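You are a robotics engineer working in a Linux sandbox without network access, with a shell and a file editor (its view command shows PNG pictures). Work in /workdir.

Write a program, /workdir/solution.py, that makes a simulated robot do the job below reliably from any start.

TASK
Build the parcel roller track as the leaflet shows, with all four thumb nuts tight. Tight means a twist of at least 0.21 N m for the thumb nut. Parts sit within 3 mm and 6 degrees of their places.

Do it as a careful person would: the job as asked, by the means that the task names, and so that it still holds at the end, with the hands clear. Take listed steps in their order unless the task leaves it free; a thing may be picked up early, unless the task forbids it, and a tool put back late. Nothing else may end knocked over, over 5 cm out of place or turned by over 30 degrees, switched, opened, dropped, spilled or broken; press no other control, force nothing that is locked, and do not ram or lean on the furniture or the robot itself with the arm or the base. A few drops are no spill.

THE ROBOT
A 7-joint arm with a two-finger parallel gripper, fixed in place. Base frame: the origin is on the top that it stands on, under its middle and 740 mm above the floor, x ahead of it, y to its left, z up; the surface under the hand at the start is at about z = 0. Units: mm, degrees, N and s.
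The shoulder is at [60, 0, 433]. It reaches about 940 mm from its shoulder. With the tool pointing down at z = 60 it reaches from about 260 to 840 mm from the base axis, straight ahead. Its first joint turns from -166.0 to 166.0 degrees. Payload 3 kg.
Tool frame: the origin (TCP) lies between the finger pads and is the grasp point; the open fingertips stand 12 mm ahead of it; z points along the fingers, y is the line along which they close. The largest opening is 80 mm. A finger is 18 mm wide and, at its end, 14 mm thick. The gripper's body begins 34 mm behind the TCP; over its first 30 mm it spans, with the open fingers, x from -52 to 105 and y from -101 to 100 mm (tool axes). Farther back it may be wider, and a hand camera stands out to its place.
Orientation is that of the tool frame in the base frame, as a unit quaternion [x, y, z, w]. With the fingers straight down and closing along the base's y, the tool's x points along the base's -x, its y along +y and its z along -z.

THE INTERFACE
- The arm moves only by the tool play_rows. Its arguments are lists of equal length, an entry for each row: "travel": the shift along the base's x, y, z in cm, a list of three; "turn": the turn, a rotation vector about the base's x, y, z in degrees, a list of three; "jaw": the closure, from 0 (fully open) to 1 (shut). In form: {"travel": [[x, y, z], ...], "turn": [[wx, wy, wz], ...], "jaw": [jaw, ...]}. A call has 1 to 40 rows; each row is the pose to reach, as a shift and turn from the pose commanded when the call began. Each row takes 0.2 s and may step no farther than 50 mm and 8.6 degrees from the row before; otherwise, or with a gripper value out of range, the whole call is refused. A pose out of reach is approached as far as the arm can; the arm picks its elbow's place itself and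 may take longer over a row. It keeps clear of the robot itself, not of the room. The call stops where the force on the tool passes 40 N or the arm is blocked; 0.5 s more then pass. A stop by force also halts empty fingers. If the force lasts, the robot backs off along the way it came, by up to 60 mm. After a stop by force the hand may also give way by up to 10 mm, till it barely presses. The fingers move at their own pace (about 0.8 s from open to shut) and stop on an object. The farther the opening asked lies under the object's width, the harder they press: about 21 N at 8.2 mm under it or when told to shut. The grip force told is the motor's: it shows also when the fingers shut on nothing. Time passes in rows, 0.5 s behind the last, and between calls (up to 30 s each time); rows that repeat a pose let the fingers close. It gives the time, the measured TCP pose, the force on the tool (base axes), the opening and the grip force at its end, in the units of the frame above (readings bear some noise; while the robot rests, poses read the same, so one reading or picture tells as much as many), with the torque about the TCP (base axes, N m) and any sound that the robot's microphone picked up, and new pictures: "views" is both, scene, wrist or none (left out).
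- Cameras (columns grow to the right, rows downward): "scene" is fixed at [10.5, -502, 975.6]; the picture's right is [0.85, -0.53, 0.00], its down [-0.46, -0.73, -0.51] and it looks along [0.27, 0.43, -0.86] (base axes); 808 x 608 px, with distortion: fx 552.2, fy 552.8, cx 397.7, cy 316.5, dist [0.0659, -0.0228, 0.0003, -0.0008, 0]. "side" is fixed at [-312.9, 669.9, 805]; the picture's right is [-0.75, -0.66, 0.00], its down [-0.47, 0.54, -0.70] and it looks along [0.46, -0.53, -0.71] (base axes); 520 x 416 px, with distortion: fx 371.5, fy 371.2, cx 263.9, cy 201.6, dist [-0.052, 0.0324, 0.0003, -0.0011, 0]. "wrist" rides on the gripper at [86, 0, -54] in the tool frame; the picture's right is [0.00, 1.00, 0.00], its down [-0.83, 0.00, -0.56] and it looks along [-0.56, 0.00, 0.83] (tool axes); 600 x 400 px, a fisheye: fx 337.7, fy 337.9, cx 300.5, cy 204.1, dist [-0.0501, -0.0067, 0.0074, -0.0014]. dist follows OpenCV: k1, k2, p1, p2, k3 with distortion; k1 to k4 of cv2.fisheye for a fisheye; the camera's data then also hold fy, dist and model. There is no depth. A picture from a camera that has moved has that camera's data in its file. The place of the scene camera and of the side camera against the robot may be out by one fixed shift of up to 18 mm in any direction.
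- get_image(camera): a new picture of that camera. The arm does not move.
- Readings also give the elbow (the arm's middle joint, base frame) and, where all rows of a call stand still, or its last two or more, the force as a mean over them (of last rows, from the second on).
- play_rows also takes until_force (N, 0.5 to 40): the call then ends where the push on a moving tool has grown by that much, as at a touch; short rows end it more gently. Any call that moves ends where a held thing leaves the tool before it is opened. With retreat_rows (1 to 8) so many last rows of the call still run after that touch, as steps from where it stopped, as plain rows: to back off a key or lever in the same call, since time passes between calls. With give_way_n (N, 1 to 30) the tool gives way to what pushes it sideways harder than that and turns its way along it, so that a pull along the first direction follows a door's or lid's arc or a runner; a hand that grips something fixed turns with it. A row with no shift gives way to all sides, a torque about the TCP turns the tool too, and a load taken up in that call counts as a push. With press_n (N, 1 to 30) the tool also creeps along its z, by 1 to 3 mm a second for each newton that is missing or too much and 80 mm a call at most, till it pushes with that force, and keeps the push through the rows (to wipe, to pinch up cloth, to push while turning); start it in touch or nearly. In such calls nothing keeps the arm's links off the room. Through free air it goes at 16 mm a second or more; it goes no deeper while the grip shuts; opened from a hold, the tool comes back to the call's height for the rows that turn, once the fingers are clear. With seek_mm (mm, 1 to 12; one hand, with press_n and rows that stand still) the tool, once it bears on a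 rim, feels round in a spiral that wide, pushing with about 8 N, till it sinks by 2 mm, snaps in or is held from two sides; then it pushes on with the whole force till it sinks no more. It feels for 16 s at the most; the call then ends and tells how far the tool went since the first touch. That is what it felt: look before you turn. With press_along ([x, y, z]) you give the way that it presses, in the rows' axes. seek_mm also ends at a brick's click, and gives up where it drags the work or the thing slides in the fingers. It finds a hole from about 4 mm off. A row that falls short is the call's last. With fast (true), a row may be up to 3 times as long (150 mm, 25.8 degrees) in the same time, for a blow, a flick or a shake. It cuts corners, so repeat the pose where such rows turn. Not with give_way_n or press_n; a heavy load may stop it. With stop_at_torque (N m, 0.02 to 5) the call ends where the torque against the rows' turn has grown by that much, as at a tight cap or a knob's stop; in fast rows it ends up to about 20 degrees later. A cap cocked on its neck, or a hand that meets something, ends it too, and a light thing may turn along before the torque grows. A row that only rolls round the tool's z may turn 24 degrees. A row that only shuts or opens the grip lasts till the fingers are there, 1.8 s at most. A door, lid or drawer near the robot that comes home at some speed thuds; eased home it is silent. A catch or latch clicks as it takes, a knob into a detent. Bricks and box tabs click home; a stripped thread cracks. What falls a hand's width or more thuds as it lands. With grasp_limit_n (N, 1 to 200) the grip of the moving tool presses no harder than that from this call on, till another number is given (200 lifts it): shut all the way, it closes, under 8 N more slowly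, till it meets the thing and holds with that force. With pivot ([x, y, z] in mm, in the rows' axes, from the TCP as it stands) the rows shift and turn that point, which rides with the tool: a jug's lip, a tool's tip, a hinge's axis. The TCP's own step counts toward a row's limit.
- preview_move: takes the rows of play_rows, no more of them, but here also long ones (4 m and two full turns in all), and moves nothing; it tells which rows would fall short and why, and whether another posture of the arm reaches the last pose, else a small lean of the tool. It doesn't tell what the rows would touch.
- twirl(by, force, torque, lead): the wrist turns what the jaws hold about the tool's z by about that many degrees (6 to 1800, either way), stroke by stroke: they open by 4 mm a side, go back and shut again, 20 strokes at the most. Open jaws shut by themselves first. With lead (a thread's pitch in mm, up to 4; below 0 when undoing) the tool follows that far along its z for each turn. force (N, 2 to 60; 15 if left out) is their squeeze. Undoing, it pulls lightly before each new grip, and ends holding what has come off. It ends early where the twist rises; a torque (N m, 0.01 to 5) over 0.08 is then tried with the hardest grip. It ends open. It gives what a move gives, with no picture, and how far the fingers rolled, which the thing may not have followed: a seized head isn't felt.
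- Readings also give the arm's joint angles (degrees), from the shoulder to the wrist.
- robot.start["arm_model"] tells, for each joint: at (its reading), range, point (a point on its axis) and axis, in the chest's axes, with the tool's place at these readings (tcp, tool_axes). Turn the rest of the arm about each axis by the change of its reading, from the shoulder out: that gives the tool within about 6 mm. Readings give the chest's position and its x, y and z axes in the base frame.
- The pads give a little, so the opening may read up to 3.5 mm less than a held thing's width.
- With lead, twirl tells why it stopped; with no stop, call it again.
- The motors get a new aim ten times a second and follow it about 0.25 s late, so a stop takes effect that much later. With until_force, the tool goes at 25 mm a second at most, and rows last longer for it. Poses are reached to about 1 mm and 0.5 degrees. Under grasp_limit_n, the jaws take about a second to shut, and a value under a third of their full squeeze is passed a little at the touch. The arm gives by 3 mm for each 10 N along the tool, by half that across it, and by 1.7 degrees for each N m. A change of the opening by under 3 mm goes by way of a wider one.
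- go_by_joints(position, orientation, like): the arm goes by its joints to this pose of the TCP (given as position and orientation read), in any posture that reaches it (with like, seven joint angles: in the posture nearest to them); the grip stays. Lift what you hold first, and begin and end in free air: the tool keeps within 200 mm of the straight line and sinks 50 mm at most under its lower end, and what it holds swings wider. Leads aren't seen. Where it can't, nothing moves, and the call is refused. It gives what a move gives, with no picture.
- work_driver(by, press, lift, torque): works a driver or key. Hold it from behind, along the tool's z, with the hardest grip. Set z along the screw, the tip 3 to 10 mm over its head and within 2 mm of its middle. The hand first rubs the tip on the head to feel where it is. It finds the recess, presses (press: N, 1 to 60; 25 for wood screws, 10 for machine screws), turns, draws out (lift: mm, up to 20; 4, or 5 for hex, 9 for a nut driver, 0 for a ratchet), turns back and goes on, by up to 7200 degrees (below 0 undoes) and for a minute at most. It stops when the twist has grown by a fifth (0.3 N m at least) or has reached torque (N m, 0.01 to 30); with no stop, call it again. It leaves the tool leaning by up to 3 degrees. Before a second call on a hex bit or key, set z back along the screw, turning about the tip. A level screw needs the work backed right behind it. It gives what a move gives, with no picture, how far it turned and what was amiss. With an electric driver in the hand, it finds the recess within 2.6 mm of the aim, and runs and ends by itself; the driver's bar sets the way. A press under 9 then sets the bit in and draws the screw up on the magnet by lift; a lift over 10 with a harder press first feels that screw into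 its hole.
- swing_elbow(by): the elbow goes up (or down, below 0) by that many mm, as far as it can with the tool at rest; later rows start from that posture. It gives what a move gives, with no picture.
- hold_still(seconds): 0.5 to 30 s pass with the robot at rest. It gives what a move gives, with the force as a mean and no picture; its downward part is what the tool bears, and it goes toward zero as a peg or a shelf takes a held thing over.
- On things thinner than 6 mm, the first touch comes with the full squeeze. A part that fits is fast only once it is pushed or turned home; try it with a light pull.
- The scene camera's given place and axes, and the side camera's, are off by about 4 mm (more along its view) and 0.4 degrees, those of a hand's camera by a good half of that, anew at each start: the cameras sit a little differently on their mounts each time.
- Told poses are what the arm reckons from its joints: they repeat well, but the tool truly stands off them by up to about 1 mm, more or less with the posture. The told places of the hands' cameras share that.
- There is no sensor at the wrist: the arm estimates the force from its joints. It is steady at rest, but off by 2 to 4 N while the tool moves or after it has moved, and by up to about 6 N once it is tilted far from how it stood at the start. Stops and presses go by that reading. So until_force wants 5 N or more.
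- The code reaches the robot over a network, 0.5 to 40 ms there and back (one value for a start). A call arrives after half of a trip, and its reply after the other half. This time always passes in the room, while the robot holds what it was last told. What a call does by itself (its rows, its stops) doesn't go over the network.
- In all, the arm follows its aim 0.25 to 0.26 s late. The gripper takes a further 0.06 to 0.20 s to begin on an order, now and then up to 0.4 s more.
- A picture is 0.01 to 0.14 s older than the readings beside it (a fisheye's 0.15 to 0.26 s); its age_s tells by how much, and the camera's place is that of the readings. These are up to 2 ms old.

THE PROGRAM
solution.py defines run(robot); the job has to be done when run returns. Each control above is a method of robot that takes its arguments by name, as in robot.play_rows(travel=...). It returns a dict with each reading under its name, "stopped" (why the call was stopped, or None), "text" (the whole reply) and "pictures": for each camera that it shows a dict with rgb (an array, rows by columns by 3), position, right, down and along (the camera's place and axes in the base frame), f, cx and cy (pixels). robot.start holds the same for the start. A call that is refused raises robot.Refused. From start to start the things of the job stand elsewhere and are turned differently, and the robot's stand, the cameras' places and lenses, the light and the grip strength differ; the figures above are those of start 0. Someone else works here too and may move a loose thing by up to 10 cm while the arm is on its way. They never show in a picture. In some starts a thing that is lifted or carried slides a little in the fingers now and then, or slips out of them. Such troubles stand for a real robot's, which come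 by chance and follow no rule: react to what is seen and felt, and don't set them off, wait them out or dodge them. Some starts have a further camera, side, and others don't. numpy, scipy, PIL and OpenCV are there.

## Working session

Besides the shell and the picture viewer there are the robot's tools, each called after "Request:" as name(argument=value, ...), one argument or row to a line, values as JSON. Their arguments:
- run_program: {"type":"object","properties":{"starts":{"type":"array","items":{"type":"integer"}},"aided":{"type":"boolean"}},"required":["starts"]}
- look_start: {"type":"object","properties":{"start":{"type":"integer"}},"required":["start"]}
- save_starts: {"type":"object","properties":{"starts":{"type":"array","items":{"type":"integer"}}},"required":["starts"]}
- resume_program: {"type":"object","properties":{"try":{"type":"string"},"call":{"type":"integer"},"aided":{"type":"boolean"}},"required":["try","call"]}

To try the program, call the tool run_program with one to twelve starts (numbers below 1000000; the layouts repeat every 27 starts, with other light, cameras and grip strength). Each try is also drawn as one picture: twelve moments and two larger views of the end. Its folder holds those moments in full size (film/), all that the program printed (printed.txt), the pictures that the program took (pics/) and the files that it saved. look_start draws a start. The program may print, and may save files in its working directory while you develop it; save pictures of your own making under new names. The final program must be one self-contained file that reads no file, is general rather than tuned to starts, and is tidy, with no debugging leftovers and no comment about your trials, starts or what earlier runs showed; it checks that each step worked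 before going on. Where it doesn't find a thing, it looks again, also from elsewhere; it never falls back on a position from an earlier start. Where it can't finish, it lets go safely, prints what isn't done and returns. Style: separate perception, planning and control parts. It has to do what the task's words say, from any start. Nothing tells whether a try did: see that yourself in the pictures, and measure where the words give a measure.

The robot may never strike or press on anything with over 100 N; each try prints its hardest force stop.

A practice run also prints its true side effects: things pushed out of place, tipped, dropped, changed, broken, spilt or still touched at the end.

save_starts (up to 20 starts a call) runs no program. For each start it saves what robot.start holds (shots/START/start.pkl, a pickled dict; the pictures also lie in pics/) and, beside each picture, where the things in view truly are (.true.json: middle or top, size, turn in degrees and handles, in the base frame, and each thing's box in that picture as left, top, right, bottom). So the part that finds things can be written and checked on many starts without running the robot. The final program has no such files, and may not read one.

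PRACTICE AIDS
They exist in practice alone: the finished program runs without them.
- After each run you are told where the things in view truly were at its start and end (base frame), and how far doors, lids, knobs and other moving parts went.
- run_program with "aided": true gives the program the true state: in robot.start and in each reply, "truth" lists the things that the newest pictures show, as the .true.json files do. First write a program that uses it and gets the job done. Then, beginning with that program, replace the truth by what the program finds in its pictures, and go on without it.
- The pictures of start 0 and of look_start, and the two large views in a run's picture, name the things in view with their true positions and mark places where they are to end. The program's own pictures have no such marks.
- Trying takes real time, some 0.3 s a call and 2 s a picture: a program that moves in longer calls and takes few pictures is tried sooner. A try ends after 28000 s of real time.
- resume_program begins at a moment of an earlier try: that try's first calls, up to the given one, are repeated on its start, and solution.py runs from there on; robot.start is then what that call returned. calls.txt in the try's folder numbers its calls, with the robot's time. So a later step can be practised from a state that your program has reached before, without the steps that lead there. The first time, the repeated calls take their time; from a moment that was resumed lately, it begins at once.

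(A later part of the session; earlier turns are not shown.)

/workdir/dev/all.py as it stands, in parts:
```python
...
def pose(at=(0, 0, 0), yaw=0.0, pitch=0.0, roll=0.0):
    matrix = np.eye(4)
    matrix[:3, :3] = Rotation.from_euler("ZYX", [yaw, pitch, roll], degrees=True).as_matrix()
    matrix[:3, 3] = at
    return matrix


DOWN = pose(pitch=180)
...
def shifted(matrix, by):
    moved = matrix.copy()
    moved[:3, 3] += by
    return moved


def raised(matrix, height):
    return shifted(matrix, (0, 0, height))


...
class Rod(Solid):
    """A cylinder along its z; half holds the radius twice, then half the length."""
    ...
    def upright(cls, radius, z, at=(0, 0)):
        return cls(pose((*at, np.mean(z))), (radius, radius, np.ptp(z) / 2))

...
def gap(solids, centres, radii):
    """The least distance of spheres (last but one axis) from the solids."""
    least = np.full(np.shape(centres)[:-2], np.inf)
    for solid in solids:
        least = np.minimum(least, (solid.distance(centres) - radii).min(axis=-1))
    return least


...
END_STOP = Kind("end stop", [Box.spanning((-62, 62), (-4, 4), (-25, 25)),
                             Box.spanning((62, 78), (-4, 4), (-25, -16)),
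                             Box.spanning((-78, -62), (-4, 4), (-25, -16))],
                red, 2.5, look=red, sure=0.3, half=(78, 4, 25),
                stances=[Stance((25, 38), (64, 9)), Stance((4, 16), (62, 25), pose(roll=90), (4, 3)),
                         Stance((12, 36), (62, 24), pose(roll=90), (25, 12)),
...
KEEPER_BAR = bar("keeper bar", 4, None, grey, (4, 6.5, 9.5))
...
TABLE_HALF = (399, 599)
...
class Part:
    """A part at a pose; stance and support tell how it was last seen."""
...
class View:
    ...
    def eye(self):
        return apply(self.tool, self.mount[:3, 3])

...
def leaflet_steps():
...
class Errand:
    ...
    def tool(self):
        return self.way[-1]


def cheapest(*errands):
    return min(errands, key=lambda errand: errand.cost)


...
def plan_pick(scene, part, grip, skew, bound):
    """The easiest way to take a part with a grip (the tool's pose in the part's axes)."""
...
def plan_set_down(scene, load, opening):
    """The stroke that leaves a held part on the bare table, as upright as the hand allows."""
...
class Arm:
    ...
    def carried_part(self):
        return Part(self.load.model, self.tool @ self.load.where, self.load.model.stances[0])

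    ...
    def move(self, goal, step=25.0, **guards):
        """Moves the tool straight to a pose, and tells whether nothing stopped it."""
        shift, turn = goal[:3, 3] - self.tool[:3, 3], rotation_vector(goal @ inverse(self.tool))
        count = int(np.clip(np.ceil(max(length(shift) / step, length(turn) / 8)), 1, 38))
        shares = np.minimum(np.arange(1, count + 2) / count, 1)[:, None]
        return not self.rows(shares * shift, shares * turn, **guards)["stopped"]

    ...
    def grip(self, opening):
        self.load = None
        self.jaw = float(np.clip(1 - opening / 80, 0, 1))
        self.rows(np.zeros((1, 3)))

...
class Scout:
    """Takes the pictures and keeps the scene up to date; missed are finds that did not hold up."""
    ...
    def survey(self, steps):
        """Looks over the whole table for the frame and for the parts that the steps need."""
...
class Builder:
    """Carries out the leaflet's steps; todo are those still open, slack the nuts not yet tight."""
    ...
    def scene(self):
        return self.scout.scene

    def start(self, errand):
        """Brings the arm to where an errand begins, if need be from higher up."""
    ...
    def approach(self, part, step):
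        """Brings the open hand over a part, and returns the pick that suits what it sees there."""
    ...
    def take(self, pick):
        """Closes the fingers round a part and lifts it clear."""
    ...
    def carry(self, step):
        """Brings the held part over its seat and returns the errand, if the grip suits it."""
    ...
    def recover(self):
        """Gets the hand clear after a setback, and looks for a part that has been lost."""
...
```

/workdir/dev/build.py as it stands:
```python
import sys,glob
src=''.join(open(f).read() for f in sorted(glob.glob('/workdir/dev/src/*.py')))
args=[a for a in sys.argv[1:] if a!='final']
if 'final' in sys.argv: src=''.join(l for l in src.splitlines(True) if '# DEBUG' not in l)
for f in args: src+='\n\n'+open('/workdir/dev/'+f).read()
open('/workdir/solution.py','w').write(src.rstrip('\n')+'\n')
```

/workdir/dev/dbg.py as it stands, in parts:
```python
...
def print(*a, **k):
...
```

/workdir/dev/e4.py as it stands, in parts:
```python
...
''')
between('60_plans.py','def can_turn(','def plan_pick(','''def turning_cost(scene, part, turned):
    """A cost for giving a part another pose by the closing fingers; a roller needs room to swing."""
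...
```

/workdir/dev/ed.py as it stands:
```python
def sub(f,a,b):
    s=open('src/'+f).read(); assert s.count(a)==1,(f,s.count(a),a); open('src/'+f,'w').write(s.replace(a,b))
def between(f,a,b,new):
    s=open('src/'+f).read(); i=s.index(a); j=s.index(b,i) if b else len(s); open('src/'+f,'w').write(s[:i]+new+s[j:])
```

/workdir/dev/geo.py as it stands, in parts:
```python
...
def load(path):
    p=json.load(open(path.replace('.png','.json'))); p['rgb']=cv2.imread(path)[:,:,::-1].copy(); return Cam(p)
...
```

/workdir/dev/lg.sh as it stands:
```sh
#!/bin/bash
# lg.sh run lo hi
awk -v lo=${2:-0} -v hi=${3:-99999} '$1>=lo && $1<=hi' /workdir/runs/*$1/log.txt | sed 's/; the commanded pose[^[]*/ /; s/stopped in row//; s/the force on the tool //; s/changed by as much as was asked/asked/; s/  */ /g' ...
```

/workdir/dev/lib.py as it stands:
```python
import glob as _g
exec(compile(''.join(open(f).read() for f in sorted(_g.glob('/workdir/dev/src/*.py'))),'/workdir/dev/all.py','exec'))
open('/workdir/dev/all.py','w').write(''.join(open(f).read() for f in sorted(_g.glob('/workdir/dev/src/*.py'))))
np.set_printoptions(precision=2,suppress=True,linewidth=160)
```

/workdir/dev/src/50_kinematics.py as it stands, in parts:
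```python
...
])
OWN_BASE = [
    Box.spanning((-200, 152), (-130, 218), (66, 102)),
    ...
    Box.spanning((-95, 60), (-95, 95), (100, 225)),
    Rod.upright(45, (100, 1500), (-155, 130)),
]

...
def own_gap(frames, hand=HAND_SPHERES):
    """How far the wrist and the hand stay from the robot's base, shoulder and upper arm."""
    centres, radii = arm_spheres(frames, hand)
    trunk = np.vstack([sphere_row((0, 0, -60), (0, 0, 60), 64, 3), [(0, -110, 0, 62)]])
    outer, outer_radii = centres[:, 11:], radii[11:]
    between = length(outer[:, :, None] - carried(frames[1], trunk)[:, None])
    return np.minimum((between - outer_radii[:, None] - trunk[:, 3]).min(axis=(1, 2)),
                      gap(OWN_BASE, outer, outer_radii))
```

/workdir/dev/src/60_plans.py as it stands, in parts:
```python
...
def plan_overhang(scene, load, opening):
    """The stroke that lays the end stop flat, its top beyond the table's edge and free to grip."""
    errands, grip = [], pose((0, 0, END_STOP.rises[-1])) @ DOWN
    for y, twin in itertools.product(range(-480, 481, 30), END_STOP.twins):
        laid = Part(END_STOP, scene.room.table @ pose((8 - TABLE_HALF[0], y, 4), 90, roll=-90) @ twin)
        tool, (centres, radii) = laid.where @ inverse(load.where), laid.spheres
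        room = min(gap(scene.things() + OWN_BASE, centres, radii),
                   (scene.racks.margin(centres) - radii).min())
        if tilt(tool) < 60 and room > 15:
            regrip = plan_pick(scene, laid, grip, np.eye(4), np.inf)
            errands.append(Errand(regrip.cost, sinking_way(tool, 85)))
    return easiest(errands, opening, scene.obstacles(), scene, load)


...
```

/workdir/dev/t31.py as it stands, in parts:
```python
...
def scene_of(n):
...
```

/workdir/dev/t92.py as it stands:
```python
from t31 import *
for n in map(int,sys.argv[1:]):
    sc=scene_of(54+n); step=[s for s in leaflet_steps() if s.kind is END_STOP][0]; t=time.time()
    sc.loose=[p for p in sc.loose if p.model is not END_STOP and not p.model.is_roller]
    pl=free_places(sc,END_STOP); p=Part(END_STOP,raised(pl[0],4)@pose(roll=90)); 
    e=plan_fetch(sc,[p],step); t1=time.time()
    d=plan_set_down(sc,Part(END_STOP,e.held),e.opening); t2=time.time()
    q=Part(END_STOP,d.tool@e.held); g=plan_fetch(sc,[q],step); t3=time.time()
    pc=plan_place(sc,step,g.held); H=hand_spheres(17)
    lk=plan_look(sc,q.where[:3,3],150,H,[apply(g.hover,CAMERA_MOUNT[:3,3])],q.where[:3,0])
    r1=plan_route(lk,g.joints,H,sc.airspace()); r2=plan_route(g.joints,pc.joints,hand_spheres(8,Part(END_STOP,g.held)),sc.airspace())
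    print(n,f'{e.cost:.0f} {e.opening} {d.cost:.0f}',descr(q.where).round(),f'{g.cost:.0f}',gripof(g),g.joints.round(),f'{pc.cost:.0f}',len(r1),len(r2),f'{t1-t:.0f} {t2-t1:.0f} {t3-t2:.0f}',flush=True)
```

View /workdir/v/a.png

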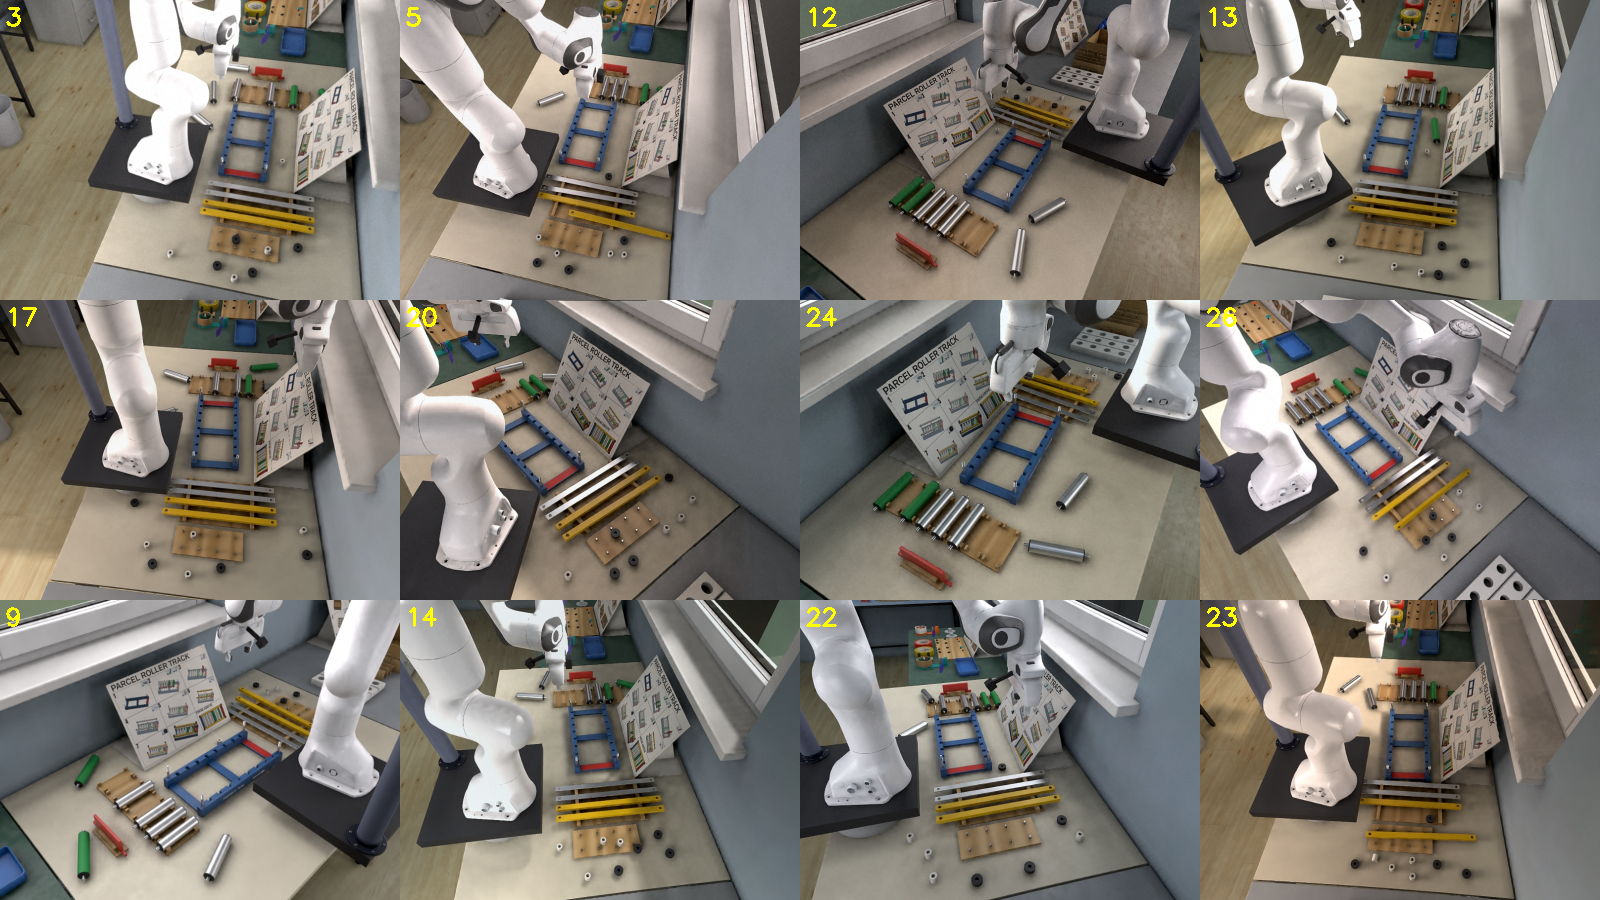

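```bash
cd /workdir/dev; export OMP_NUM_THREADS=1; python3 - <<'E'
from ed import *
sub('50_kinematics.py','''    Rod.upright(45, (100, 1500), (-155, 130)),
]''','''    CAMERA_POLE,
]''')
sub('50_kinematics.py','''OWN_BASE = [''','''CAMERA_POLE = Rod.upright(45, (100, 1500), (-155, 130))
OWN_BASE = [''')
sub('50_kinematics.py','''    """How far the wrist and the hand stay from the robot's base, shoulder and upper arm."""''','''    """How far the hand and wrist stay from the rest of the robot, and the arm from its pole."""''')
sub('50_kinematics.py','''    return np.minimum((between - outer_radii[:, None] - trunk[:, 3]).min(axis=(1, 2)),
                      gap(OWN_BASE, outer, outer_radii))''','''    return np.min([(between - outer_radii[:, None] - trunk[:, 3]).min(axis=(1, 2)),
                   gap(OWN_BASE, outer, outer_radii),
                   gap([CAMERA_POLE], centres[:, :11], radii[:11])], axis=0)''')
E
python3 build.py dbg.py; python3 t92.py 0 5 12 13 20 26 24 17; tail -n 7 t31a.log;  tail -n 5 t31b.log
```

```text
0 17 59.0 14 [ -97. -335.    4.  -90.    0.   90.] 23 s-0r24p0t90k0 [-145.   59.    1.   97.   37.  109.  -76.] 4 2 3 1 1 1
5 1 2 3 11 10 10 10 5 7 6 1 1 9 6 2 3 1/120(2) 1/120(2) 6/120(6) 8/120(4) 30s
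6 1 2 6 8 8 10 14 6 11 10 1 1 9 6 5 1 1/120(2) 1/90(4) 9/60(9) 7/120(5) 23s
7 1 4 7 11 9 12 16 6 14 10 1 1 9 3 6 2 1/120(3) 1/120(2) 6/60(12) 4/120(5) 19s
8 1 1 5 5 10 8 46s0r11p24t27k49 4 8 10 2 3 7 4 5 2 1/120(2) 1/120(2) 5/120(6) 13/120(3) 30s
9 1 3 8 10 11 13 12 6 10 9 1 1 7 5 6 2 1/120(2) 1/120(2) 11/60(13) 4/120(5) 23s
10 1 2 4 11 8 9 12 4 8 16 1 1 4 3 5 1 1/120(2) 1/120(2) 4/120(6) 1/120(2) 29s
11 1 1 4 11 10 9 22s-43r7p12t13k0 5 11 10 1 1 7 7 6 2 1/120(2) 3/120(2) 7/90(7) 7/120(4) 19s
19 7 1 3 13 10 10 10 3 7 9 1 3 6 4 4 2 1/120(2) 1/120(2) 4/120(5) 2/120(2) 21s
20 1 2 6 6 13 14 27s0r11p0t24k0 4 8 10 1 1 9 4 4 1 1/120(2) 1/120(2) 5/90(7) 4/120(3) 25s
21 1 2 5 10 10 11 11 5 11 9 1 1 9 4 5 2 1/120(2) 1/120(2) 9/90(8) 7/120(5) 19s
22 1 2 5 6 9 10 11 4 10 9 3 3 8 10 5 2 1/120(2) 1/120(2) 5/90(7) 6/120(4) 24s
23 1 3 4 12 10 8 12 5 11 24s-0r10p0t16k10 1 1 6 [spacer [ 216. -221.    8.] rescue 15 down 5 plain 1] 6 7 1/120(2) 1/120(2) 6/120(6) 4/120(4) 49sTraceback (most recent call last):
  File "/workdir/dev/t92.py", line 8, in <module>
    q=Part(END_STOP,d.tool@e.held); g=plan_fetch(sc,[q],step); t3=time.time()
                    ^^^^^^
  File "/workdir/dev/all.py", line 1687, in tool
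    return self.way[-1]
           ~~~~~~~~^^^^
TypeError: 'NoneType' object is not subscriptable
```

```bash
cd /workdir/dev; export OMP_NUM_THREADS=1; sed -n 1,40p util.py; cat > t93.py <<'E'
from util import *
ims=[]
for i,cam in ((0,'side'),(0,'scene'),(3,'scene'),(13,'scene'),(23,'scene'),(12,'scene')):
    f=sorted(glob.glob(f'/workdir/shots/{i}/pics/*{cam}.png'))[0]; d=json.load(open(f[:-4]+'.json')); im=cv2.imread(f)
    R=np.array([d['right'],d['down'],d['along']]); K=np.array([[d['f'],0,d['cx']],[0,d['fy'],d['cy']],[0,0,1]])
    for r,c in ((45,(0,0,255)),(28,(0,255,0))):
      for z in (110,200,300,400,500):
        P=np.array([(-155+r*np.cos(a),130+r*np.sin(a),z) for a in np.linspace(0,6.28,40)])
        px=cv2.projectPoints((P-d['position'])@R.T,np.zeros(3),np.zeros(3),K,np.array(d['dist']))[0][:,0]
        cv2.polylines(im,[px.astype(np.int32)],True,c,1)
    ims.append(cv2.resize(im,(600,450)))
cv2.imwrite('/workdir/v/a.png',np.vstack([np.hstack(ims[:3]),np.hstack(ims[3:])]))
E
python3 t93.py
```

```text
from lib import *
import json,glob,pickle,time
def pic(path):
    p=json.load(open(path.replace('.png','.json'))); p['rgb']=cv2.imread(path)[:,:,::-1].copy(); return p
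def told(p):
    T=pose(p['position']); T[:3,:3]=Rotation.from_matrix(np.array([p[n] for n in ('right','down','along')]).T).as_matrix(); return T@inverse(CAMERA_MOUNT)
def view(path,gap=80):
    p=pic(path); return View(p,told(p),gap)
def save(n,im): cv2.imwrite('/workdir/v/'+n+'.png',np.ascontiguousarray(np.clip(im,0,255).astype(np.uint8)[:,:,::-1]))
def overlay(view,items,scale=2,cover=()):
    im=cv2.resize(np.clip(view.image,0,255).astype(np.uint8),None,fx=scale,fy=scale,interpolation=cv2.INTER_CUBIC)
    for model,where in items:
        t=Trace(view,model,where,2,cover)
        if not len(t.points): continue
        o,w=t.nearest_edges()
        for u,a,b in zip(t.pixels,o,w):
            cv2.circle(im,tuple((((u+0.5)*scale-0.5)*8).astype(int)),8,(0,255,0) if abs(a)<1 and b>0.25 else (255,0,0),-1,cv2.LINE_AA,3)
    return im
def grid(ims,cols):
    ims=list(ims)
    while len(ims)%cols: ims.append(ims[0]*0)
    return np.vstack([np.hstack(ims[i:i+cols]) for i in range(0,len(ims),cols)])
def label(im,t):
    im=np.ascontiguousarray(np.clip(im,0,255).astype(np.uint8)); cv2.putText(im,str(t),(5,18),0,0.55,(255,0,255),2); return im
def ortho(v,frame,xr,yr,res):
    X,Y=np.meshgrid(np.arange(*xr,res),np.arange(*yr,res)); P=apply(frame,np.stack([X,Y,0*X],-1)); return v.colours(v.project(P))
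def descr(T):
    return np.r_[T[:3,3],Rotation.from_matrix(T[:3,:3]).as_euler('ZYX',degrees=True)]
def mdesc(M): return M[:3,3].round(2),rotation_vector(M@inverse(CAMERA_MOUNT)).round(2)
M0=twist((0,0,0,-.16,0,.04))@CAMERA_MOUNT; M0[:3,3]=(86.1,0.05,-53.85)
def v0(run,n,gap):
    p=pic(glob.glob(f'/workdir/runs/{run}_*/pics/{n}_wrist.png')[0]); s=pickle.load(open('/workdir/shots/0/start.pkl','rb'))
    v=View(p,shifted(told(p),s['position']-told(s['pictures']['wrist'])[:3,3]),gap); v.mount=M0; return v
```

View /workdir/v/a.png

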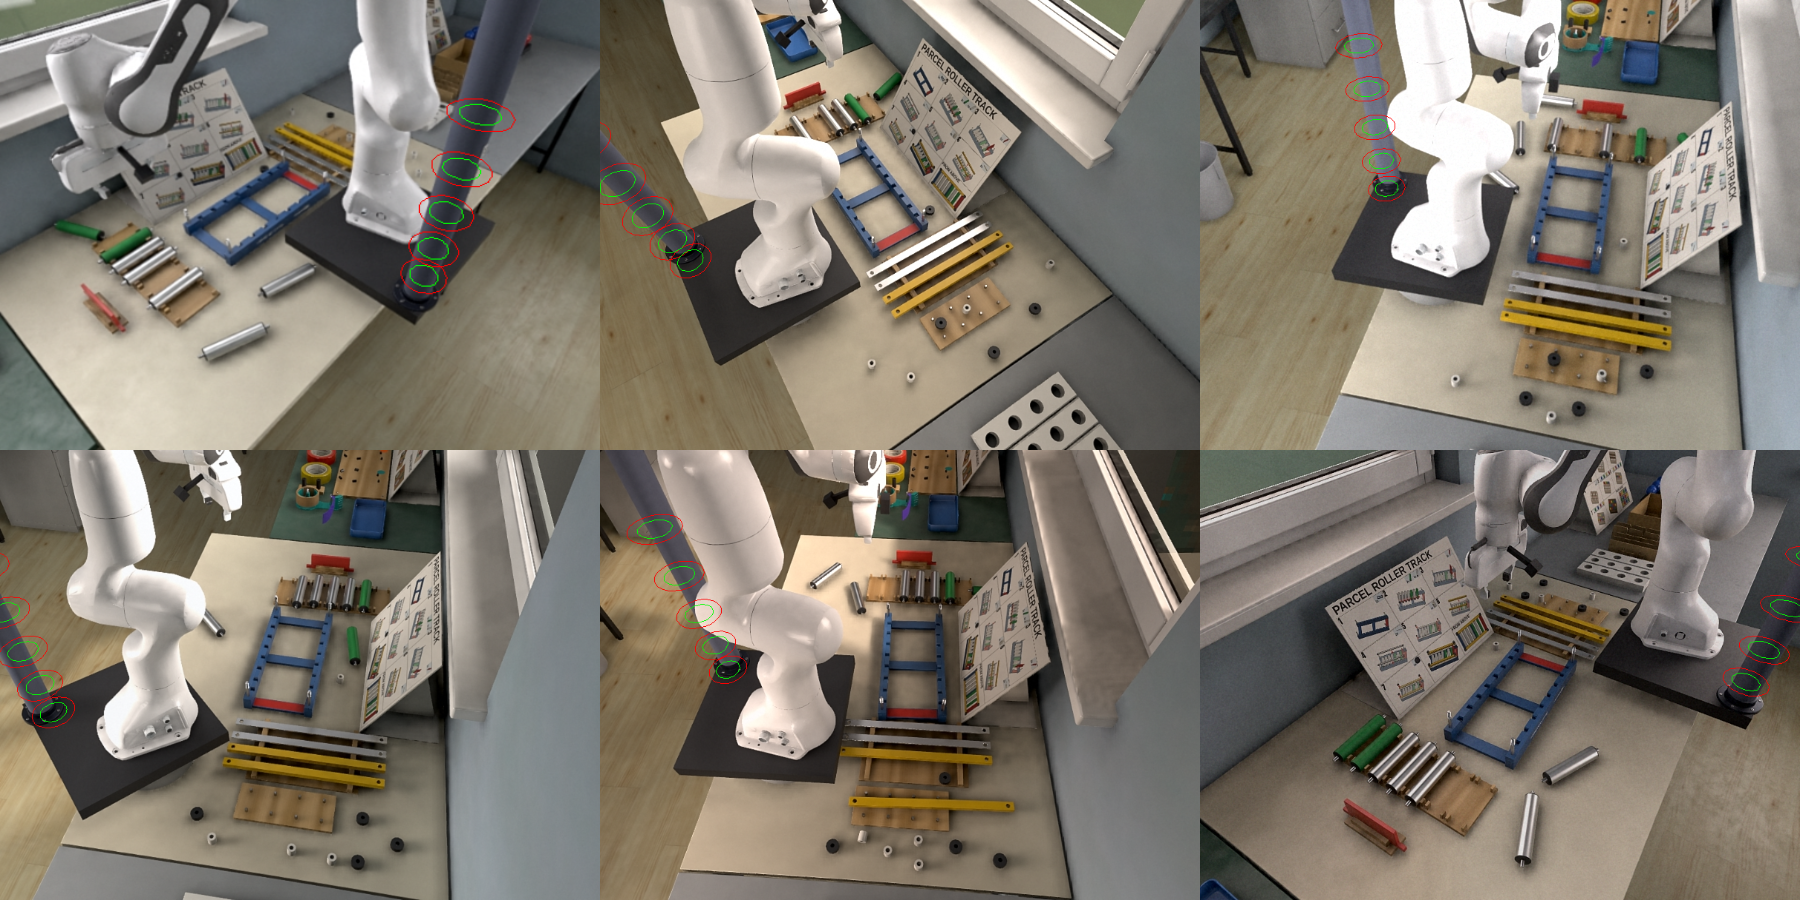

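```bash
cd /workdir/dev; export OMP_NUM_THREADS=1; cat > t94.py <<'E'
from util import *
for (i,cam),(u,v) in zip(((0,'side'),(0,'scene'),(3,'scene'),(13,'scene'),(23,'scene'),(12,'scene')),((417,291),(85,250),(186,184),(42,261),(130,213),(540,250))):
    f=sorted(glob.glob(f'/workdir/shots/{i}/pics/*{cam}.png'))[0]; d=json.load(open(f[:-4]+'.json')); h,w=cv2.imread(f).shape[:2]
    R=np.array([d['right'],d['down'],d['along']]); K=np.array([[d['f'],0,d['cx']],[0,d['fy'],d['cy']],[0,0,1]])
    r=np.r_[cv2.undistortPoints(np.array([[[u*w/600,v*h/450]]]),K,np.array(d['dist']))[0,0],1]@R
    print(i,cam,d['position']+r*(106-d['position'][2])/r[2])
E
python3 t94.py; tail -n 3 t31a.log; tail -n 4 t31b.log
```

```text
0 side [-164.38  169.95  106.  ]
0 scene [-158.01  167.16  106.  ]
3 scene [-164.37  148.7   106.  ]
13 scene [-174.7   152.33  106.  ]
23 scene [-159.3   154.18  106.  ]
12 scene [-156.28  191.39  106.  ]
11 1 1 4 11 10 9 22s-43r7p12t13k0 5 11 10 1 1 7 7 6 2 1/120(2) 3/120(2) 7/90(7) 7/120(4) 19s
12 1 1 5 8 10 11 9 16s0r19p12t22k18 5 8 1 2 7 4 4 3 1/120(2) 1/120(2) 6/120(5) 5/120(3) 24s
13 1 3 3 30s-43r11p0t12k0 10 10 9 8 6 7 1 1 5 4 3 2 1/120(2) 1/120(2) 6/120(6) 4/120(4) 42s
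23 1 3 4 12 10 8 12 5 11 24s-0r10p0t16k10 1 1 6 [spacer [ 216. -221.    8.] rescue 15 down 5 plain 1] 6 7 1/120(2) 1/120(2) 6/120(6) 4/120(4) 49s
24 1 1 4 33s22r11p0t12k0 10 10 8 15s0r19p12t22k18 5 17s-0r6p0t12k10 2 3 6 3 1 2 1/120(2) 4/120(2) 9/120(5) 10/120(2) 40s
25 1 1 4 5 8 12 18s-0r8p12t17k0 4 7 12 1 1 4 4 2 3 1/120(2) 2/90(3) 5/120(6) 5/120(4) 24s
26 4 7 5 13 13 14 11 5 14 17 4 1 4 1 9 [guide rail [ 411. -347.   15.] rescue 15 down 14 plain 1] 4/120(5) 1/120(2) 4/120(5) 1/120(2) 29s
```

```bash
cd /workdir/dev; export OMP_NUM_THREADS=1; python3 - <<'E'
from ed import *
sub('50_kinematics.py','Rod.upright(45, (100, 1500), (-155, 130))','Rod.upright(35, (100, 1500), (-162, 166))')
E
python3 build.py dbg.py
cat > t95.py <<'E'
from t31 import *
for n in map(int,sys.argv[1:]):
    sc=scene_of(54+n); step=[s for s in leaflet_steps() if s.kind is END_STOP][0]; t=time.time()
    sc.loose=[p for p in sc.loose if p.model is not END_STOP and not p.model.is_roller]
    print(n)
    for y in range(-510,511,45):
        laid=Part(END_STOP, sc.room.table @ pose((8 - TABLE_HALF[0], y, 4), 90, roll=-90))
        c=[plan_pick(sc,laid,pose((0,0,24),pitch=p)@DOWN,np.eye(4),np.inf) for p in (0,12,-12,24,-24,38)]
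        if min(x.cost for x in c)<np.inf: print('  ',y,laid.where[:2,3].round(),np.array([x.cost for x in c]).round(),cheapest(*c).joints.round())
E
python3 t95.py 5 12 13 17 24
```

```text
5
   -510 [-146. -216.] [11. 13. 13. 17. 17. 19.] [-144.   59.  -14.   99.   31.  115.   91.]
   -465 [-146. -171.] [11. 13. 13. 18. 18. 19.] [-143.   59.  -19.  102.   29.  115.   85.]
   -375 [-146.  -81.] [15. 17. 17. inf inf inf] [-148.   57.  -23.  104.   20.  116.   79.]
   -330 [-146.  -36.] [15. 17. 17. inf inf inf] [-147.   59.  -28.  105.   17.  115.   73.]
   -285 [-146.    9.] [15. 17. 17. inf inf inf] [-144.   63.  -36.  105.   17.  115.   64.]
   -240 [-146.   54.] [15. 18. 18. inf inf inf] [-144.   67.  -41.  105.   15.  114.   58.]
   -195 [-146.   99.] [inf 18. 18. inf inf inf] [-142.   66.  -40.  109.    5.  106.   55.]
   -60 [-147.  234.] [inf inf inf 27. 21. 31.] [103.  84.  51.  83. -41. 137. -62.]
   -15 [-147.  279.] [18. 16. 16. 20. 23. 24.] [-150.   84.  -52.  105.    6.   93.   38.]
   30 [-147.  324.] [19. 21. 21. 20. inf 27.] [103.  93.  63.  81. -78. 153. -80.]
   75 [-147.  369.] [22. 22. 22. 24. inf 22.] [ 10. -77. 136.  96. -11.  92.  46.]
   120 [-147.  414.] [inf 24. 24. 24. 24. 28.] [  98.   90.   61.   97. -110.  150. -104.]
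   165 [-147.  459.] [inf inf inf 23. 23. 22.] [ 100.   77.   51.  107. -112.  136. -108.]
   210 [-147.  504.] [inf inf inf 23. 23. 23.] [ 100.   87.   56.   86. -118.  142.   62.]
   255 [-147.  549.] [inf inf inf 25. 25. 23.] [ 100.   77.   47.   96. -120.  128. -119.]
   300 [-147.  594.] [inf inf inf inf inf 24.] [ 101.   78.   44.   89. -122.  123. -124.]
   345 [-148.  639.] [inf inf inf inf inf 26.] [ 101.   81.   45.   81. -129.  120. -130.]
12
   -510 [ -97. -165.] [14. 14. 15. 17. 17. 19.] [-137.   56.  -16.  110.   23.  110.  -96.]
   -465 [ -97. -120.] [inf inf inf inf inf 22.] [-144.   51.    0.  109.   -2.  109.  -90.]
   -105 [-97. 240.] [inf inf inf 22. 20. 22.] [100.  76.  45.  93. -40. 130. -66.]
   -60 [-97. 285.] [inf 16. 16. 20. 20. 21.] [103.  78.  47.  91. -53. 136. -74.]
   -15 [-97. 330.] [14. 16. 16. 20. 20. 21.] [102.  80.  51.  93. -68. 140. -82.]
   30 [-97. 375.] [16. 17. 17. 22. 22. 25.] [ 97.  87.  58.  86. -82. 148. -88.]
   75 [-97. 420.] [inf 18. 18. 22. 22. inf] [ 97.  85.  56.  93. -95. 145. -98.]
   120 [-97. 465.] [inf 19. 19. 22. 22. inf] [  96.   88.   58.   87. -106.  146. -107.]
   165 [-97. 510.] [inf 18. 18. 22. 22. 22.] [ 103.   82.   47.   79. -100.  136.   67.]
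   210 [-97. 555.] [inf inf inf 21. 21. 22.] [ 100.   78.   45.   87. -110.  129. -118.]
   255 [-97. 600.] [inf inf inf 23. 23. 22.] [ 103.   69.   34.   96. -113.  114. -118.]
   300 [-97. 645.] [inf inf inf inf inf 23.] [ 100.   73.   36.   88. -120.  113. -124.]
   345 [-97. 690.] [inf inf inf inf inf 26.] [ 103.   76.   32.   78. -120.  108. -128.]
13
   -510 [-186.  -48.] [inf 15. 15. 19. 19. 20.] [-146.   75.  -47.  105.   45.  129.   64.]
   -465 [-154.  -17.] [inf inf inf inf inf 24.] [-146.   64.  -37.  105.   21.  118. -114.]
   -195 [ 37. 174.] [inf inf inf 21. 21. 22.] [106.  49.   1. 114.  -5. 106.  90.]
   -150 [ 69. 206.] [12. 13. 13. 18. 18. 19.] [102.  52.  12. 118. -26. 104. -86.]
   -105 [101. 238.] [11. 13. 13. 18. 18. 19.] [105.  52.   6. 115. -27. 104.  88.]
   -60 [133. 269.] [11. 13. 13. 18. 18. 19.] [105.  53.   2. 111. -30. 104.  84.]
   -15 [165. 301.] [11. 13. 13. 18. 18. 19.] [ 104.   55.   -2.  107.  -33.  104. -101.]
   30 [197. 333.] [11. 13. 13. 18. 18. 19.] [ 98.  58.   1. 101. -39. 108.  78.]
   75 [228. 365.] [11. 13. 13. 18. 18. 19.] [ 93.  61.   2.  94. -44. 110.  74.]
   120 [260. 397.] [11. 14. 14. 19. 19. 20.] [  91.   64.    1.   87.  -47.  111. -110.]
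   165 [292. 428.] [11. 14. 14. 19. 19. 20.] [ 92.  68.  -3.  79. -49. 112.  64.]
   210 [324. 460.] [12. 14. 14. 19. 19. 20.] [ 87.  74.   1.  67. -55. 115.  60.]
   255 [356. 492.] [inf 15. 15. 19. 19. 20.] [  89.   71.   -3.   74.  -63.  105. -122.]
   300 [388. 524.] [inf inf inf 20. 20. 21.] [  84.   67.    1.   81.  -77.   99. -121.]
   345 [419. 556.] [inf inf inf 22. 22. 21.] [  79.   64.    4.   89.  -93.   92. -118.]
   390 [451. 587.] [inf inf inf inf inf 23.] [  95.   71.  -22.   80.  -75.   75. -124.]
17
   -510 [-147. -315.] [11. 13. 13. 18. 18. 19.] [-148.   63.   -2.   89.   35.  115.  -76.]
   -465 [-147. -270.] [11. 13. 13. 17. 17. 19.] [-141.   62.  -13.   93.   36.  117.   96.]
   -420 [-147. -225.] [11. 13. 13. 17. 17. 19.] [-145.   60.  -12.   98.   31.  115.   92.]
   -375 [-147. -180.] [11. 14. 14. 17. 17. 19.] [-144.   59.  -17.  101.   29.  115.   86.]
   -285 [-147.  -90.] [15. 18. 18. inf inf inf] [-148.   57.  -22.  103.   21.  116.   80.]
   -240 [-147.  -45.] [15. 17. 17. inf inf inf] [-146.   59.  -29.  104.   19.  116. -107.]
   -195 [-147.    0.] [15. 17. 17. inf inf inf] [-146.   62.  -33.  105.   16.  115.   67.]
   -150 [-147.   45.] [15. 17. 17. inf inf inf] [-145.   66.  -40.  105.   15.  114.   60.]
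   -105 [-147.   90.] [15. 18. 18. inf inf inf] [-147.   69.  -42.  104.   12.  112.   55.]
   30 [-147.  225.] [inf inf inf inf inf 30.] [  4. -89. 125.  83.  29. 130.  48.]
   75 [-147.  270.] [18. 16. 16. 23. 22. 23.] [-149.   84.  -52.  105.    7.   94.   38.]
   120 [-147.  315.] [19. 21. 21. 20. 26. 26.] [  9. -79. 135.  91.  -1. 103.  46.]
   165 [-147.  360.] [21. 21. 21. 24. inf 22.] [  7. -86. 130.  85.   1. 103.  40.]
   210 [-147.  405.] [inf 23. 23. 24. 24. 28.] [  12.  -87.  127.   91.   -2.   90. -143.]
   255 [-147.  450.] [inf inf inf 23. 23. 22.] [ 101.   77.   50.  107. -110.  136. -107.]
   300 [-147.  495.] [inf inf inf 23. 23. 23.] [  99.   77.   49.  103. -116.  133. -113.]
   345 [-147.  540.] [inf inf inf 25. 25. 23.] [ 101.   76.   46.   97. -118.  128. -118.]
   390 [-147.  585.] [inf inf inf inf inf 23.] [ 102.   77.   43.   91. -120.  123. -122.]
   435 [-147.  630.] [inf inf inf inf inf 24.] [ 101.   80.   44.   83. -126.  120. -128.]
24
   -510 [ -97. -165.] [14. 14. 14. 17. 17. 19.] [-141.   55.  -12.  110.   21.  108.  -94.]
   -465 [ -97. -120.] [inf inf inf inf inf 22.] [-144.   51.    0.  109.   -2.  110.  -90.]
   -105 [-97. 240.] [inf inf inf 22. 20. 22.] [100.  76.  45.  93. -40. 130. -66.]
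   -60 [-97. 285.] [inf 16. 16. 20. 20. 21.] [103.  78.  47.  91. -53. 136. -74.]
   -15 [-97. 330.] [14. 16. 16. 20. 20. 21.] [102.  80.  50.  93. -68. 140. -82.]
   30 [-97. 375.] [16. 17. 17. 22. 22. 26.] [ 98.  87.  57.  86. -81. 148. -88.]
   75 [-97. 420.] [inf 18. 18. 22. 22. inf] [ 96.  85.  57.  93. -96. 146. -98.]
   120 [-97. 465.] [inf 19. 19. 22. 22. inf] [  96.   88.   58.   87. -106.  147. -107.]
   165 [-97. 510.] [inf 17. 17. 22. 22. 22.] [ 102.   82.   48.   79. -101.  137. -113.]
   210 [-97. 555.] [inf inf inf 21. 21. 22.] [ 100.   78.   45.   87. -110.  130.   62.]
   255 [-96. 600.] [inf inf inf 23. 23. 22.] [ 103.   69.   34.   96. -113.  115. -118.]
   300 [-96. 645.] [inf inf inf inf inf 23.] [ 100.   73.   36.   88. -120.  113. -124.]
   345 [-96. 690.] [inf inf inf inf inf 25.] [ 103.   76.   32.   78. -121.  108. -128.]
```

```bash
cd /workdir/dev; export OMP_NUM_THREADS=1; python3 - <<'E'
from ed import *
sub('60_plans.py','''    for y, twin in itertools.product(range(-480, 481, 30), END_STOP.twins):
        laid = Part(END_STOP, scene.room.table @ pose((8 - TABLE_HALF[0], y, 4), 90, roll=-90) @ twin)
''','''    for y, twin in itertools.product(range(-510, 511, 15), END_STOP.twins):
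        place = pose((8 - TABLE_HALF[0], y, 4), 90, roll=-90) @ twin
        laid = Part(END_STOP, scene.room.table @ place)
''')
E
python3 build.py dbg.py; sed -i 's/^    q=Part(END_STOP,d.tool/    if d.hover is None: print(n,"none"); continue\n    q=Part(END_STOP,d.tool/' t92.py
(python3 t92.py 0 3 5 12 13 14 16 17 > t92a.log &) ; python3 t92.py 18 20 21 23 24 26 9 4; sleep 5; cat t92a.log
```

```text
18 17 59.0 16 [ -97. -266.    4.  -90.   -0.   90.] 22 s-0r24p0t90k0 [-149.   56.   -2.  105.   32.  107.  -82.] 4 3 3 1 1 1
20 17 59.0 14 [ 212.  345.    4. -135.   -0.   90.] 23 s-0r24p0t90k0 [  99.   59.   -3.   99.  -39.  106. -106.] 4 2 3 1 1 1
21 17 59.0 14 [ -97. -315.    4.  -90.   -0.   90.] 23 s-0r24p0t90k0 [-147.   58.    1.  100.   35.  108.  103.] 4 2 2 1 1 1
23 17 59.0 20 [-149. -200.    4.  -90.   -0.   90.] 23 s-0r24p0t90k0 [-145.   59.  -15.  100.   30.  115.  -90.] 4 2 3 1 2 1
24 17 59.0 18 [-97. 390.   4. -90.  -0.  90.] 24 s-0r24p0t90k0 [103.  81.  49.  85. -76. 141.  88.] 1 3 2 1 1 1
26 17 59.0 14 [ -97. -451.    4.  -90.    0.   90.] 23 s-0r24p0t90k0 [-138.   68.    1.   78.   48.  113.  -65.] 4 2 2 1 2 1
9 17 59.0 14 [ -97. -335.    4.  -90.   -0.   90.] 24 s-0r24p0t90k0 [-146.   59.    1.   97.   37.  109.  -76.] 6 2 2 1 2 1
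4 17 59.0 16 [ -97. -265.    4.  -90.   -0.   90.] 22 s-0r24p0t90k0 [-149.   56.   -2.  105.   32.  107.   98.] 4 2 2 1 1 1
0 17 59.0 14 [ -97. -335.    4.  -90.    0.   90.] 23 s-0r24p0t90k0 [-145.   59.    1.   97.   37.  109.  -76.] 4 2 3 1 1 1
3 17 59.0 16 [ -97. -266.    4.  -90.    0.   90.] 22 s-0r24p0t90k0 [-148.   56.   -2.  105.   32.  107.  -82.] 4 2 3 1 1 1
5 17 59.0 19 [-146. -216.    4.  -90.    0.   90.] 23 s-0r24p0t90k0 [-144.   59.  -14.   99.   31.  115.  -89.] 4 2 2 1 2 1
12 17 59.0 17 [-97. 360.   4. -90.  -0.  90.] 25 s-0r24p0t90k0 [101.  82.  52.  89. -74. 143.  94.] 4 2 2 1 1 1
13 17 59.0 14 [ 197.  333.    4. -135.    0.   90.] 22 s-0r24p0t90k0 [  98.   58.    1.  101.  -39.  108. -102.] 4 2 2 1 1 1
14 17 59.0 18 [-97. 355.   4. -90.  -0.  90.] 24 s-0r24p0t90k0 [103.  79.  49.  90. -71. 140. -86.] 2 3 2 1 1 1
16 17 59.0 18 [-96. 355.   4. -90.  -0.  90.] 26 s-0r24p0t90k0 [103.  79.  49.  90. -71. 140.  94.] 4 3 3 1 1 2
17 17 59.0 14 [-147. -315.    4.  -90.   -0.   90.] 19 s-0r24p0t90k0 [-148.   63.   -2.   89.   35.  115.  -76.] 1 2 3 1 2 0
```

```bash
cd /workdir/dev; ./lg.sh 043_start90 300 372 130 | head -50; ls /workdir/runs | tail -8; sed -n 335,352p /workdir/runs/*043_start90/calls.txt | cut -c1-150
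```

```text
 301 504 miss [ 0.5 -0. -0. ]
 302 505 gap 18.2
 304 507 place 6 36 [ 55. 19. 9. 159. 127. -4. 28.]
 310 515 held [-0. -0. 0.4 -0. -0. -0. ] 0.68
 310 515 frame 0.4 0.62
 315 524 wiggled to -5.5
 317 526 held [ 0. -0. -0.2 -0.1 -0. 0. ] 0.76
 317 526 ends [ 0.5 -0.2]
 323 535 frame 0.8 0.65
 323 535 seat [ 0. 0.1 1.3 0. 0.3 -1.6] 0.76
 323 535 keeper bar [ 0. 78. 42.]
 328 545 see [370.2 -91.2 19.2 -0. -0. -0. ] [ 0.3 0.8 -1.8] 0.66 0.77 0
 328 545 pick 9 [ 22. 4. -12.] 12 25 [-16. 21. -0. 153. -11. 17. -5.]
 333 554 see [370.2 -91.8 20.2 0.1 -0. -0. ] [ 0.1 -0.5 1.1] 0.66 0.73 0
 336 559 miss [-0. -0.4 -0.1]
 337 560 gap 18.5
 339 562 place 2 22 [ 65. 22. -27. 154. 2. 14. -52.]
 344 569 held [ 1.3 0.2 -13.5 -0.2 -3.9 0. ] 0.67
 344 569 frame 3.9 0.26
 345 571 stop: the held thing left the tool [349.1 200.2 135.4]
 345 571 Setback: the keeper bar slipped out of the fingers.
 350 580 search []
042_start113
042_start132
042_start95
043_start104
043_start89
043_start90
043_start98
044_start98
335 555.9 s play_rows
336 558.8 s play_rows
337 559.7 s play_rows
338 560.8 s play_rows
339 562.3 s play_rows
340 563.8 s go_by_joints
341 565.1 s go_by_joints
342 566.9 s go_by_joints
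343 568.7 s go_by_joints
344 569.4 s play_rows
345 571.1 s go_by_joints
346 572.2 s play_rows
347 575.7 s go_by_joints
348 576.4 s play_rows
349 579.3 s go_by_joints
350 580.0 s play_rows
351 586.0 s play_rows
352 587.8 s go_by_joints
```

```bash
cd /workdir/dev; export OMP_NUM_THREADS=1; cat > tgt2.py <<'E'
def _build(self):
    print("## t0", _tm.strftime("%H:%M:%S"))
    if self.arm.robot.start["time_s"] > 1:
        done, self.todo = self.todo[:9], self.todo[9:]
        built = [Part(s.kind, s.seat) for s in done]
        ff = find_frame; globals()['find_frame'] = lambda room, views, b: ff(room, views, b or built)
        fi = Scout.find
        def find(sc, kind, *a):
            sc.scene.built = sc.scene.built or built
            return [] if kind is KEEPER_BAR and not self.lost and not sc.scene.loose[-1:] == ['x'] and not _ARMED else fi(sc, kind, *a)
        Scout.find = find
        self.scout.survey(self.todo); _ARMED.append(1)
        self.todo = self.todo[:1]
        self.lost = Part(KEEPER_BAR, pose((349, 200, 135), 90), KEEPER_BAR.stances[0]); self.recover()
        return _old_build(self)
    self.scout.survey(self.todo)
    step = [s for s in self.todo if s.kind is END_STOP][0]; self.todo = [step]
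    part = [p for p in self.scene.loose if p.model is END_STOP][0]
    self.take(self.approach(part, step))
    which = int(abs(self.arm.robot.start["position"][0]) * 10) % 3
    if which == 0:
        self.carry(step); self.arm.move(shifted(self.arm.tool, -130 * self.scene.frame[:3, 0]))
    elif which == 1:
        self.arm.move(raised(shifted(self.arm.tool, (-60, -60, 0)), 30))
    else:
        e = plan_set_down(self.scene, self.arm.load, 17); self.start(e); self.arm.move(e.tool @ pose((0, 0, -70), roll=25))
    print("## let go", which, self.arm.tool[:3, 3])
    self.lost = self.arm.carried_part(); self.arm.grip(40); self.recover()
    _old_build(self)
    print("## t1", _tm.strftime("%H:%M:%S"))


_ARMED = []
_old_build = Builder.build
Builder.build = _build
E
python3 - <<'E'
import pickle
for i in range(27):
    try: print(i,int(abs(pickle.load(open(f'/workdir/shots/{i}/start.pkl','rb'))['position'][0])*10)%3,end='; ')
    except Exception as e: print(i,e)
E
python3 build.py dbg.py tgt2.py
```

```text
0 0; 1 2; 2 2; 3 2; 4 0; 5 0; 6 0; 7 1; 8 1; 9 2; 10 1; 11 1; 12 1; 13 2; 14 2; 15 2; 16 0; 17 0; 18 0; 19 0; 20 2; 21 0; 22 2; 23 0; 24 0; 25 0; 26 0; 
```

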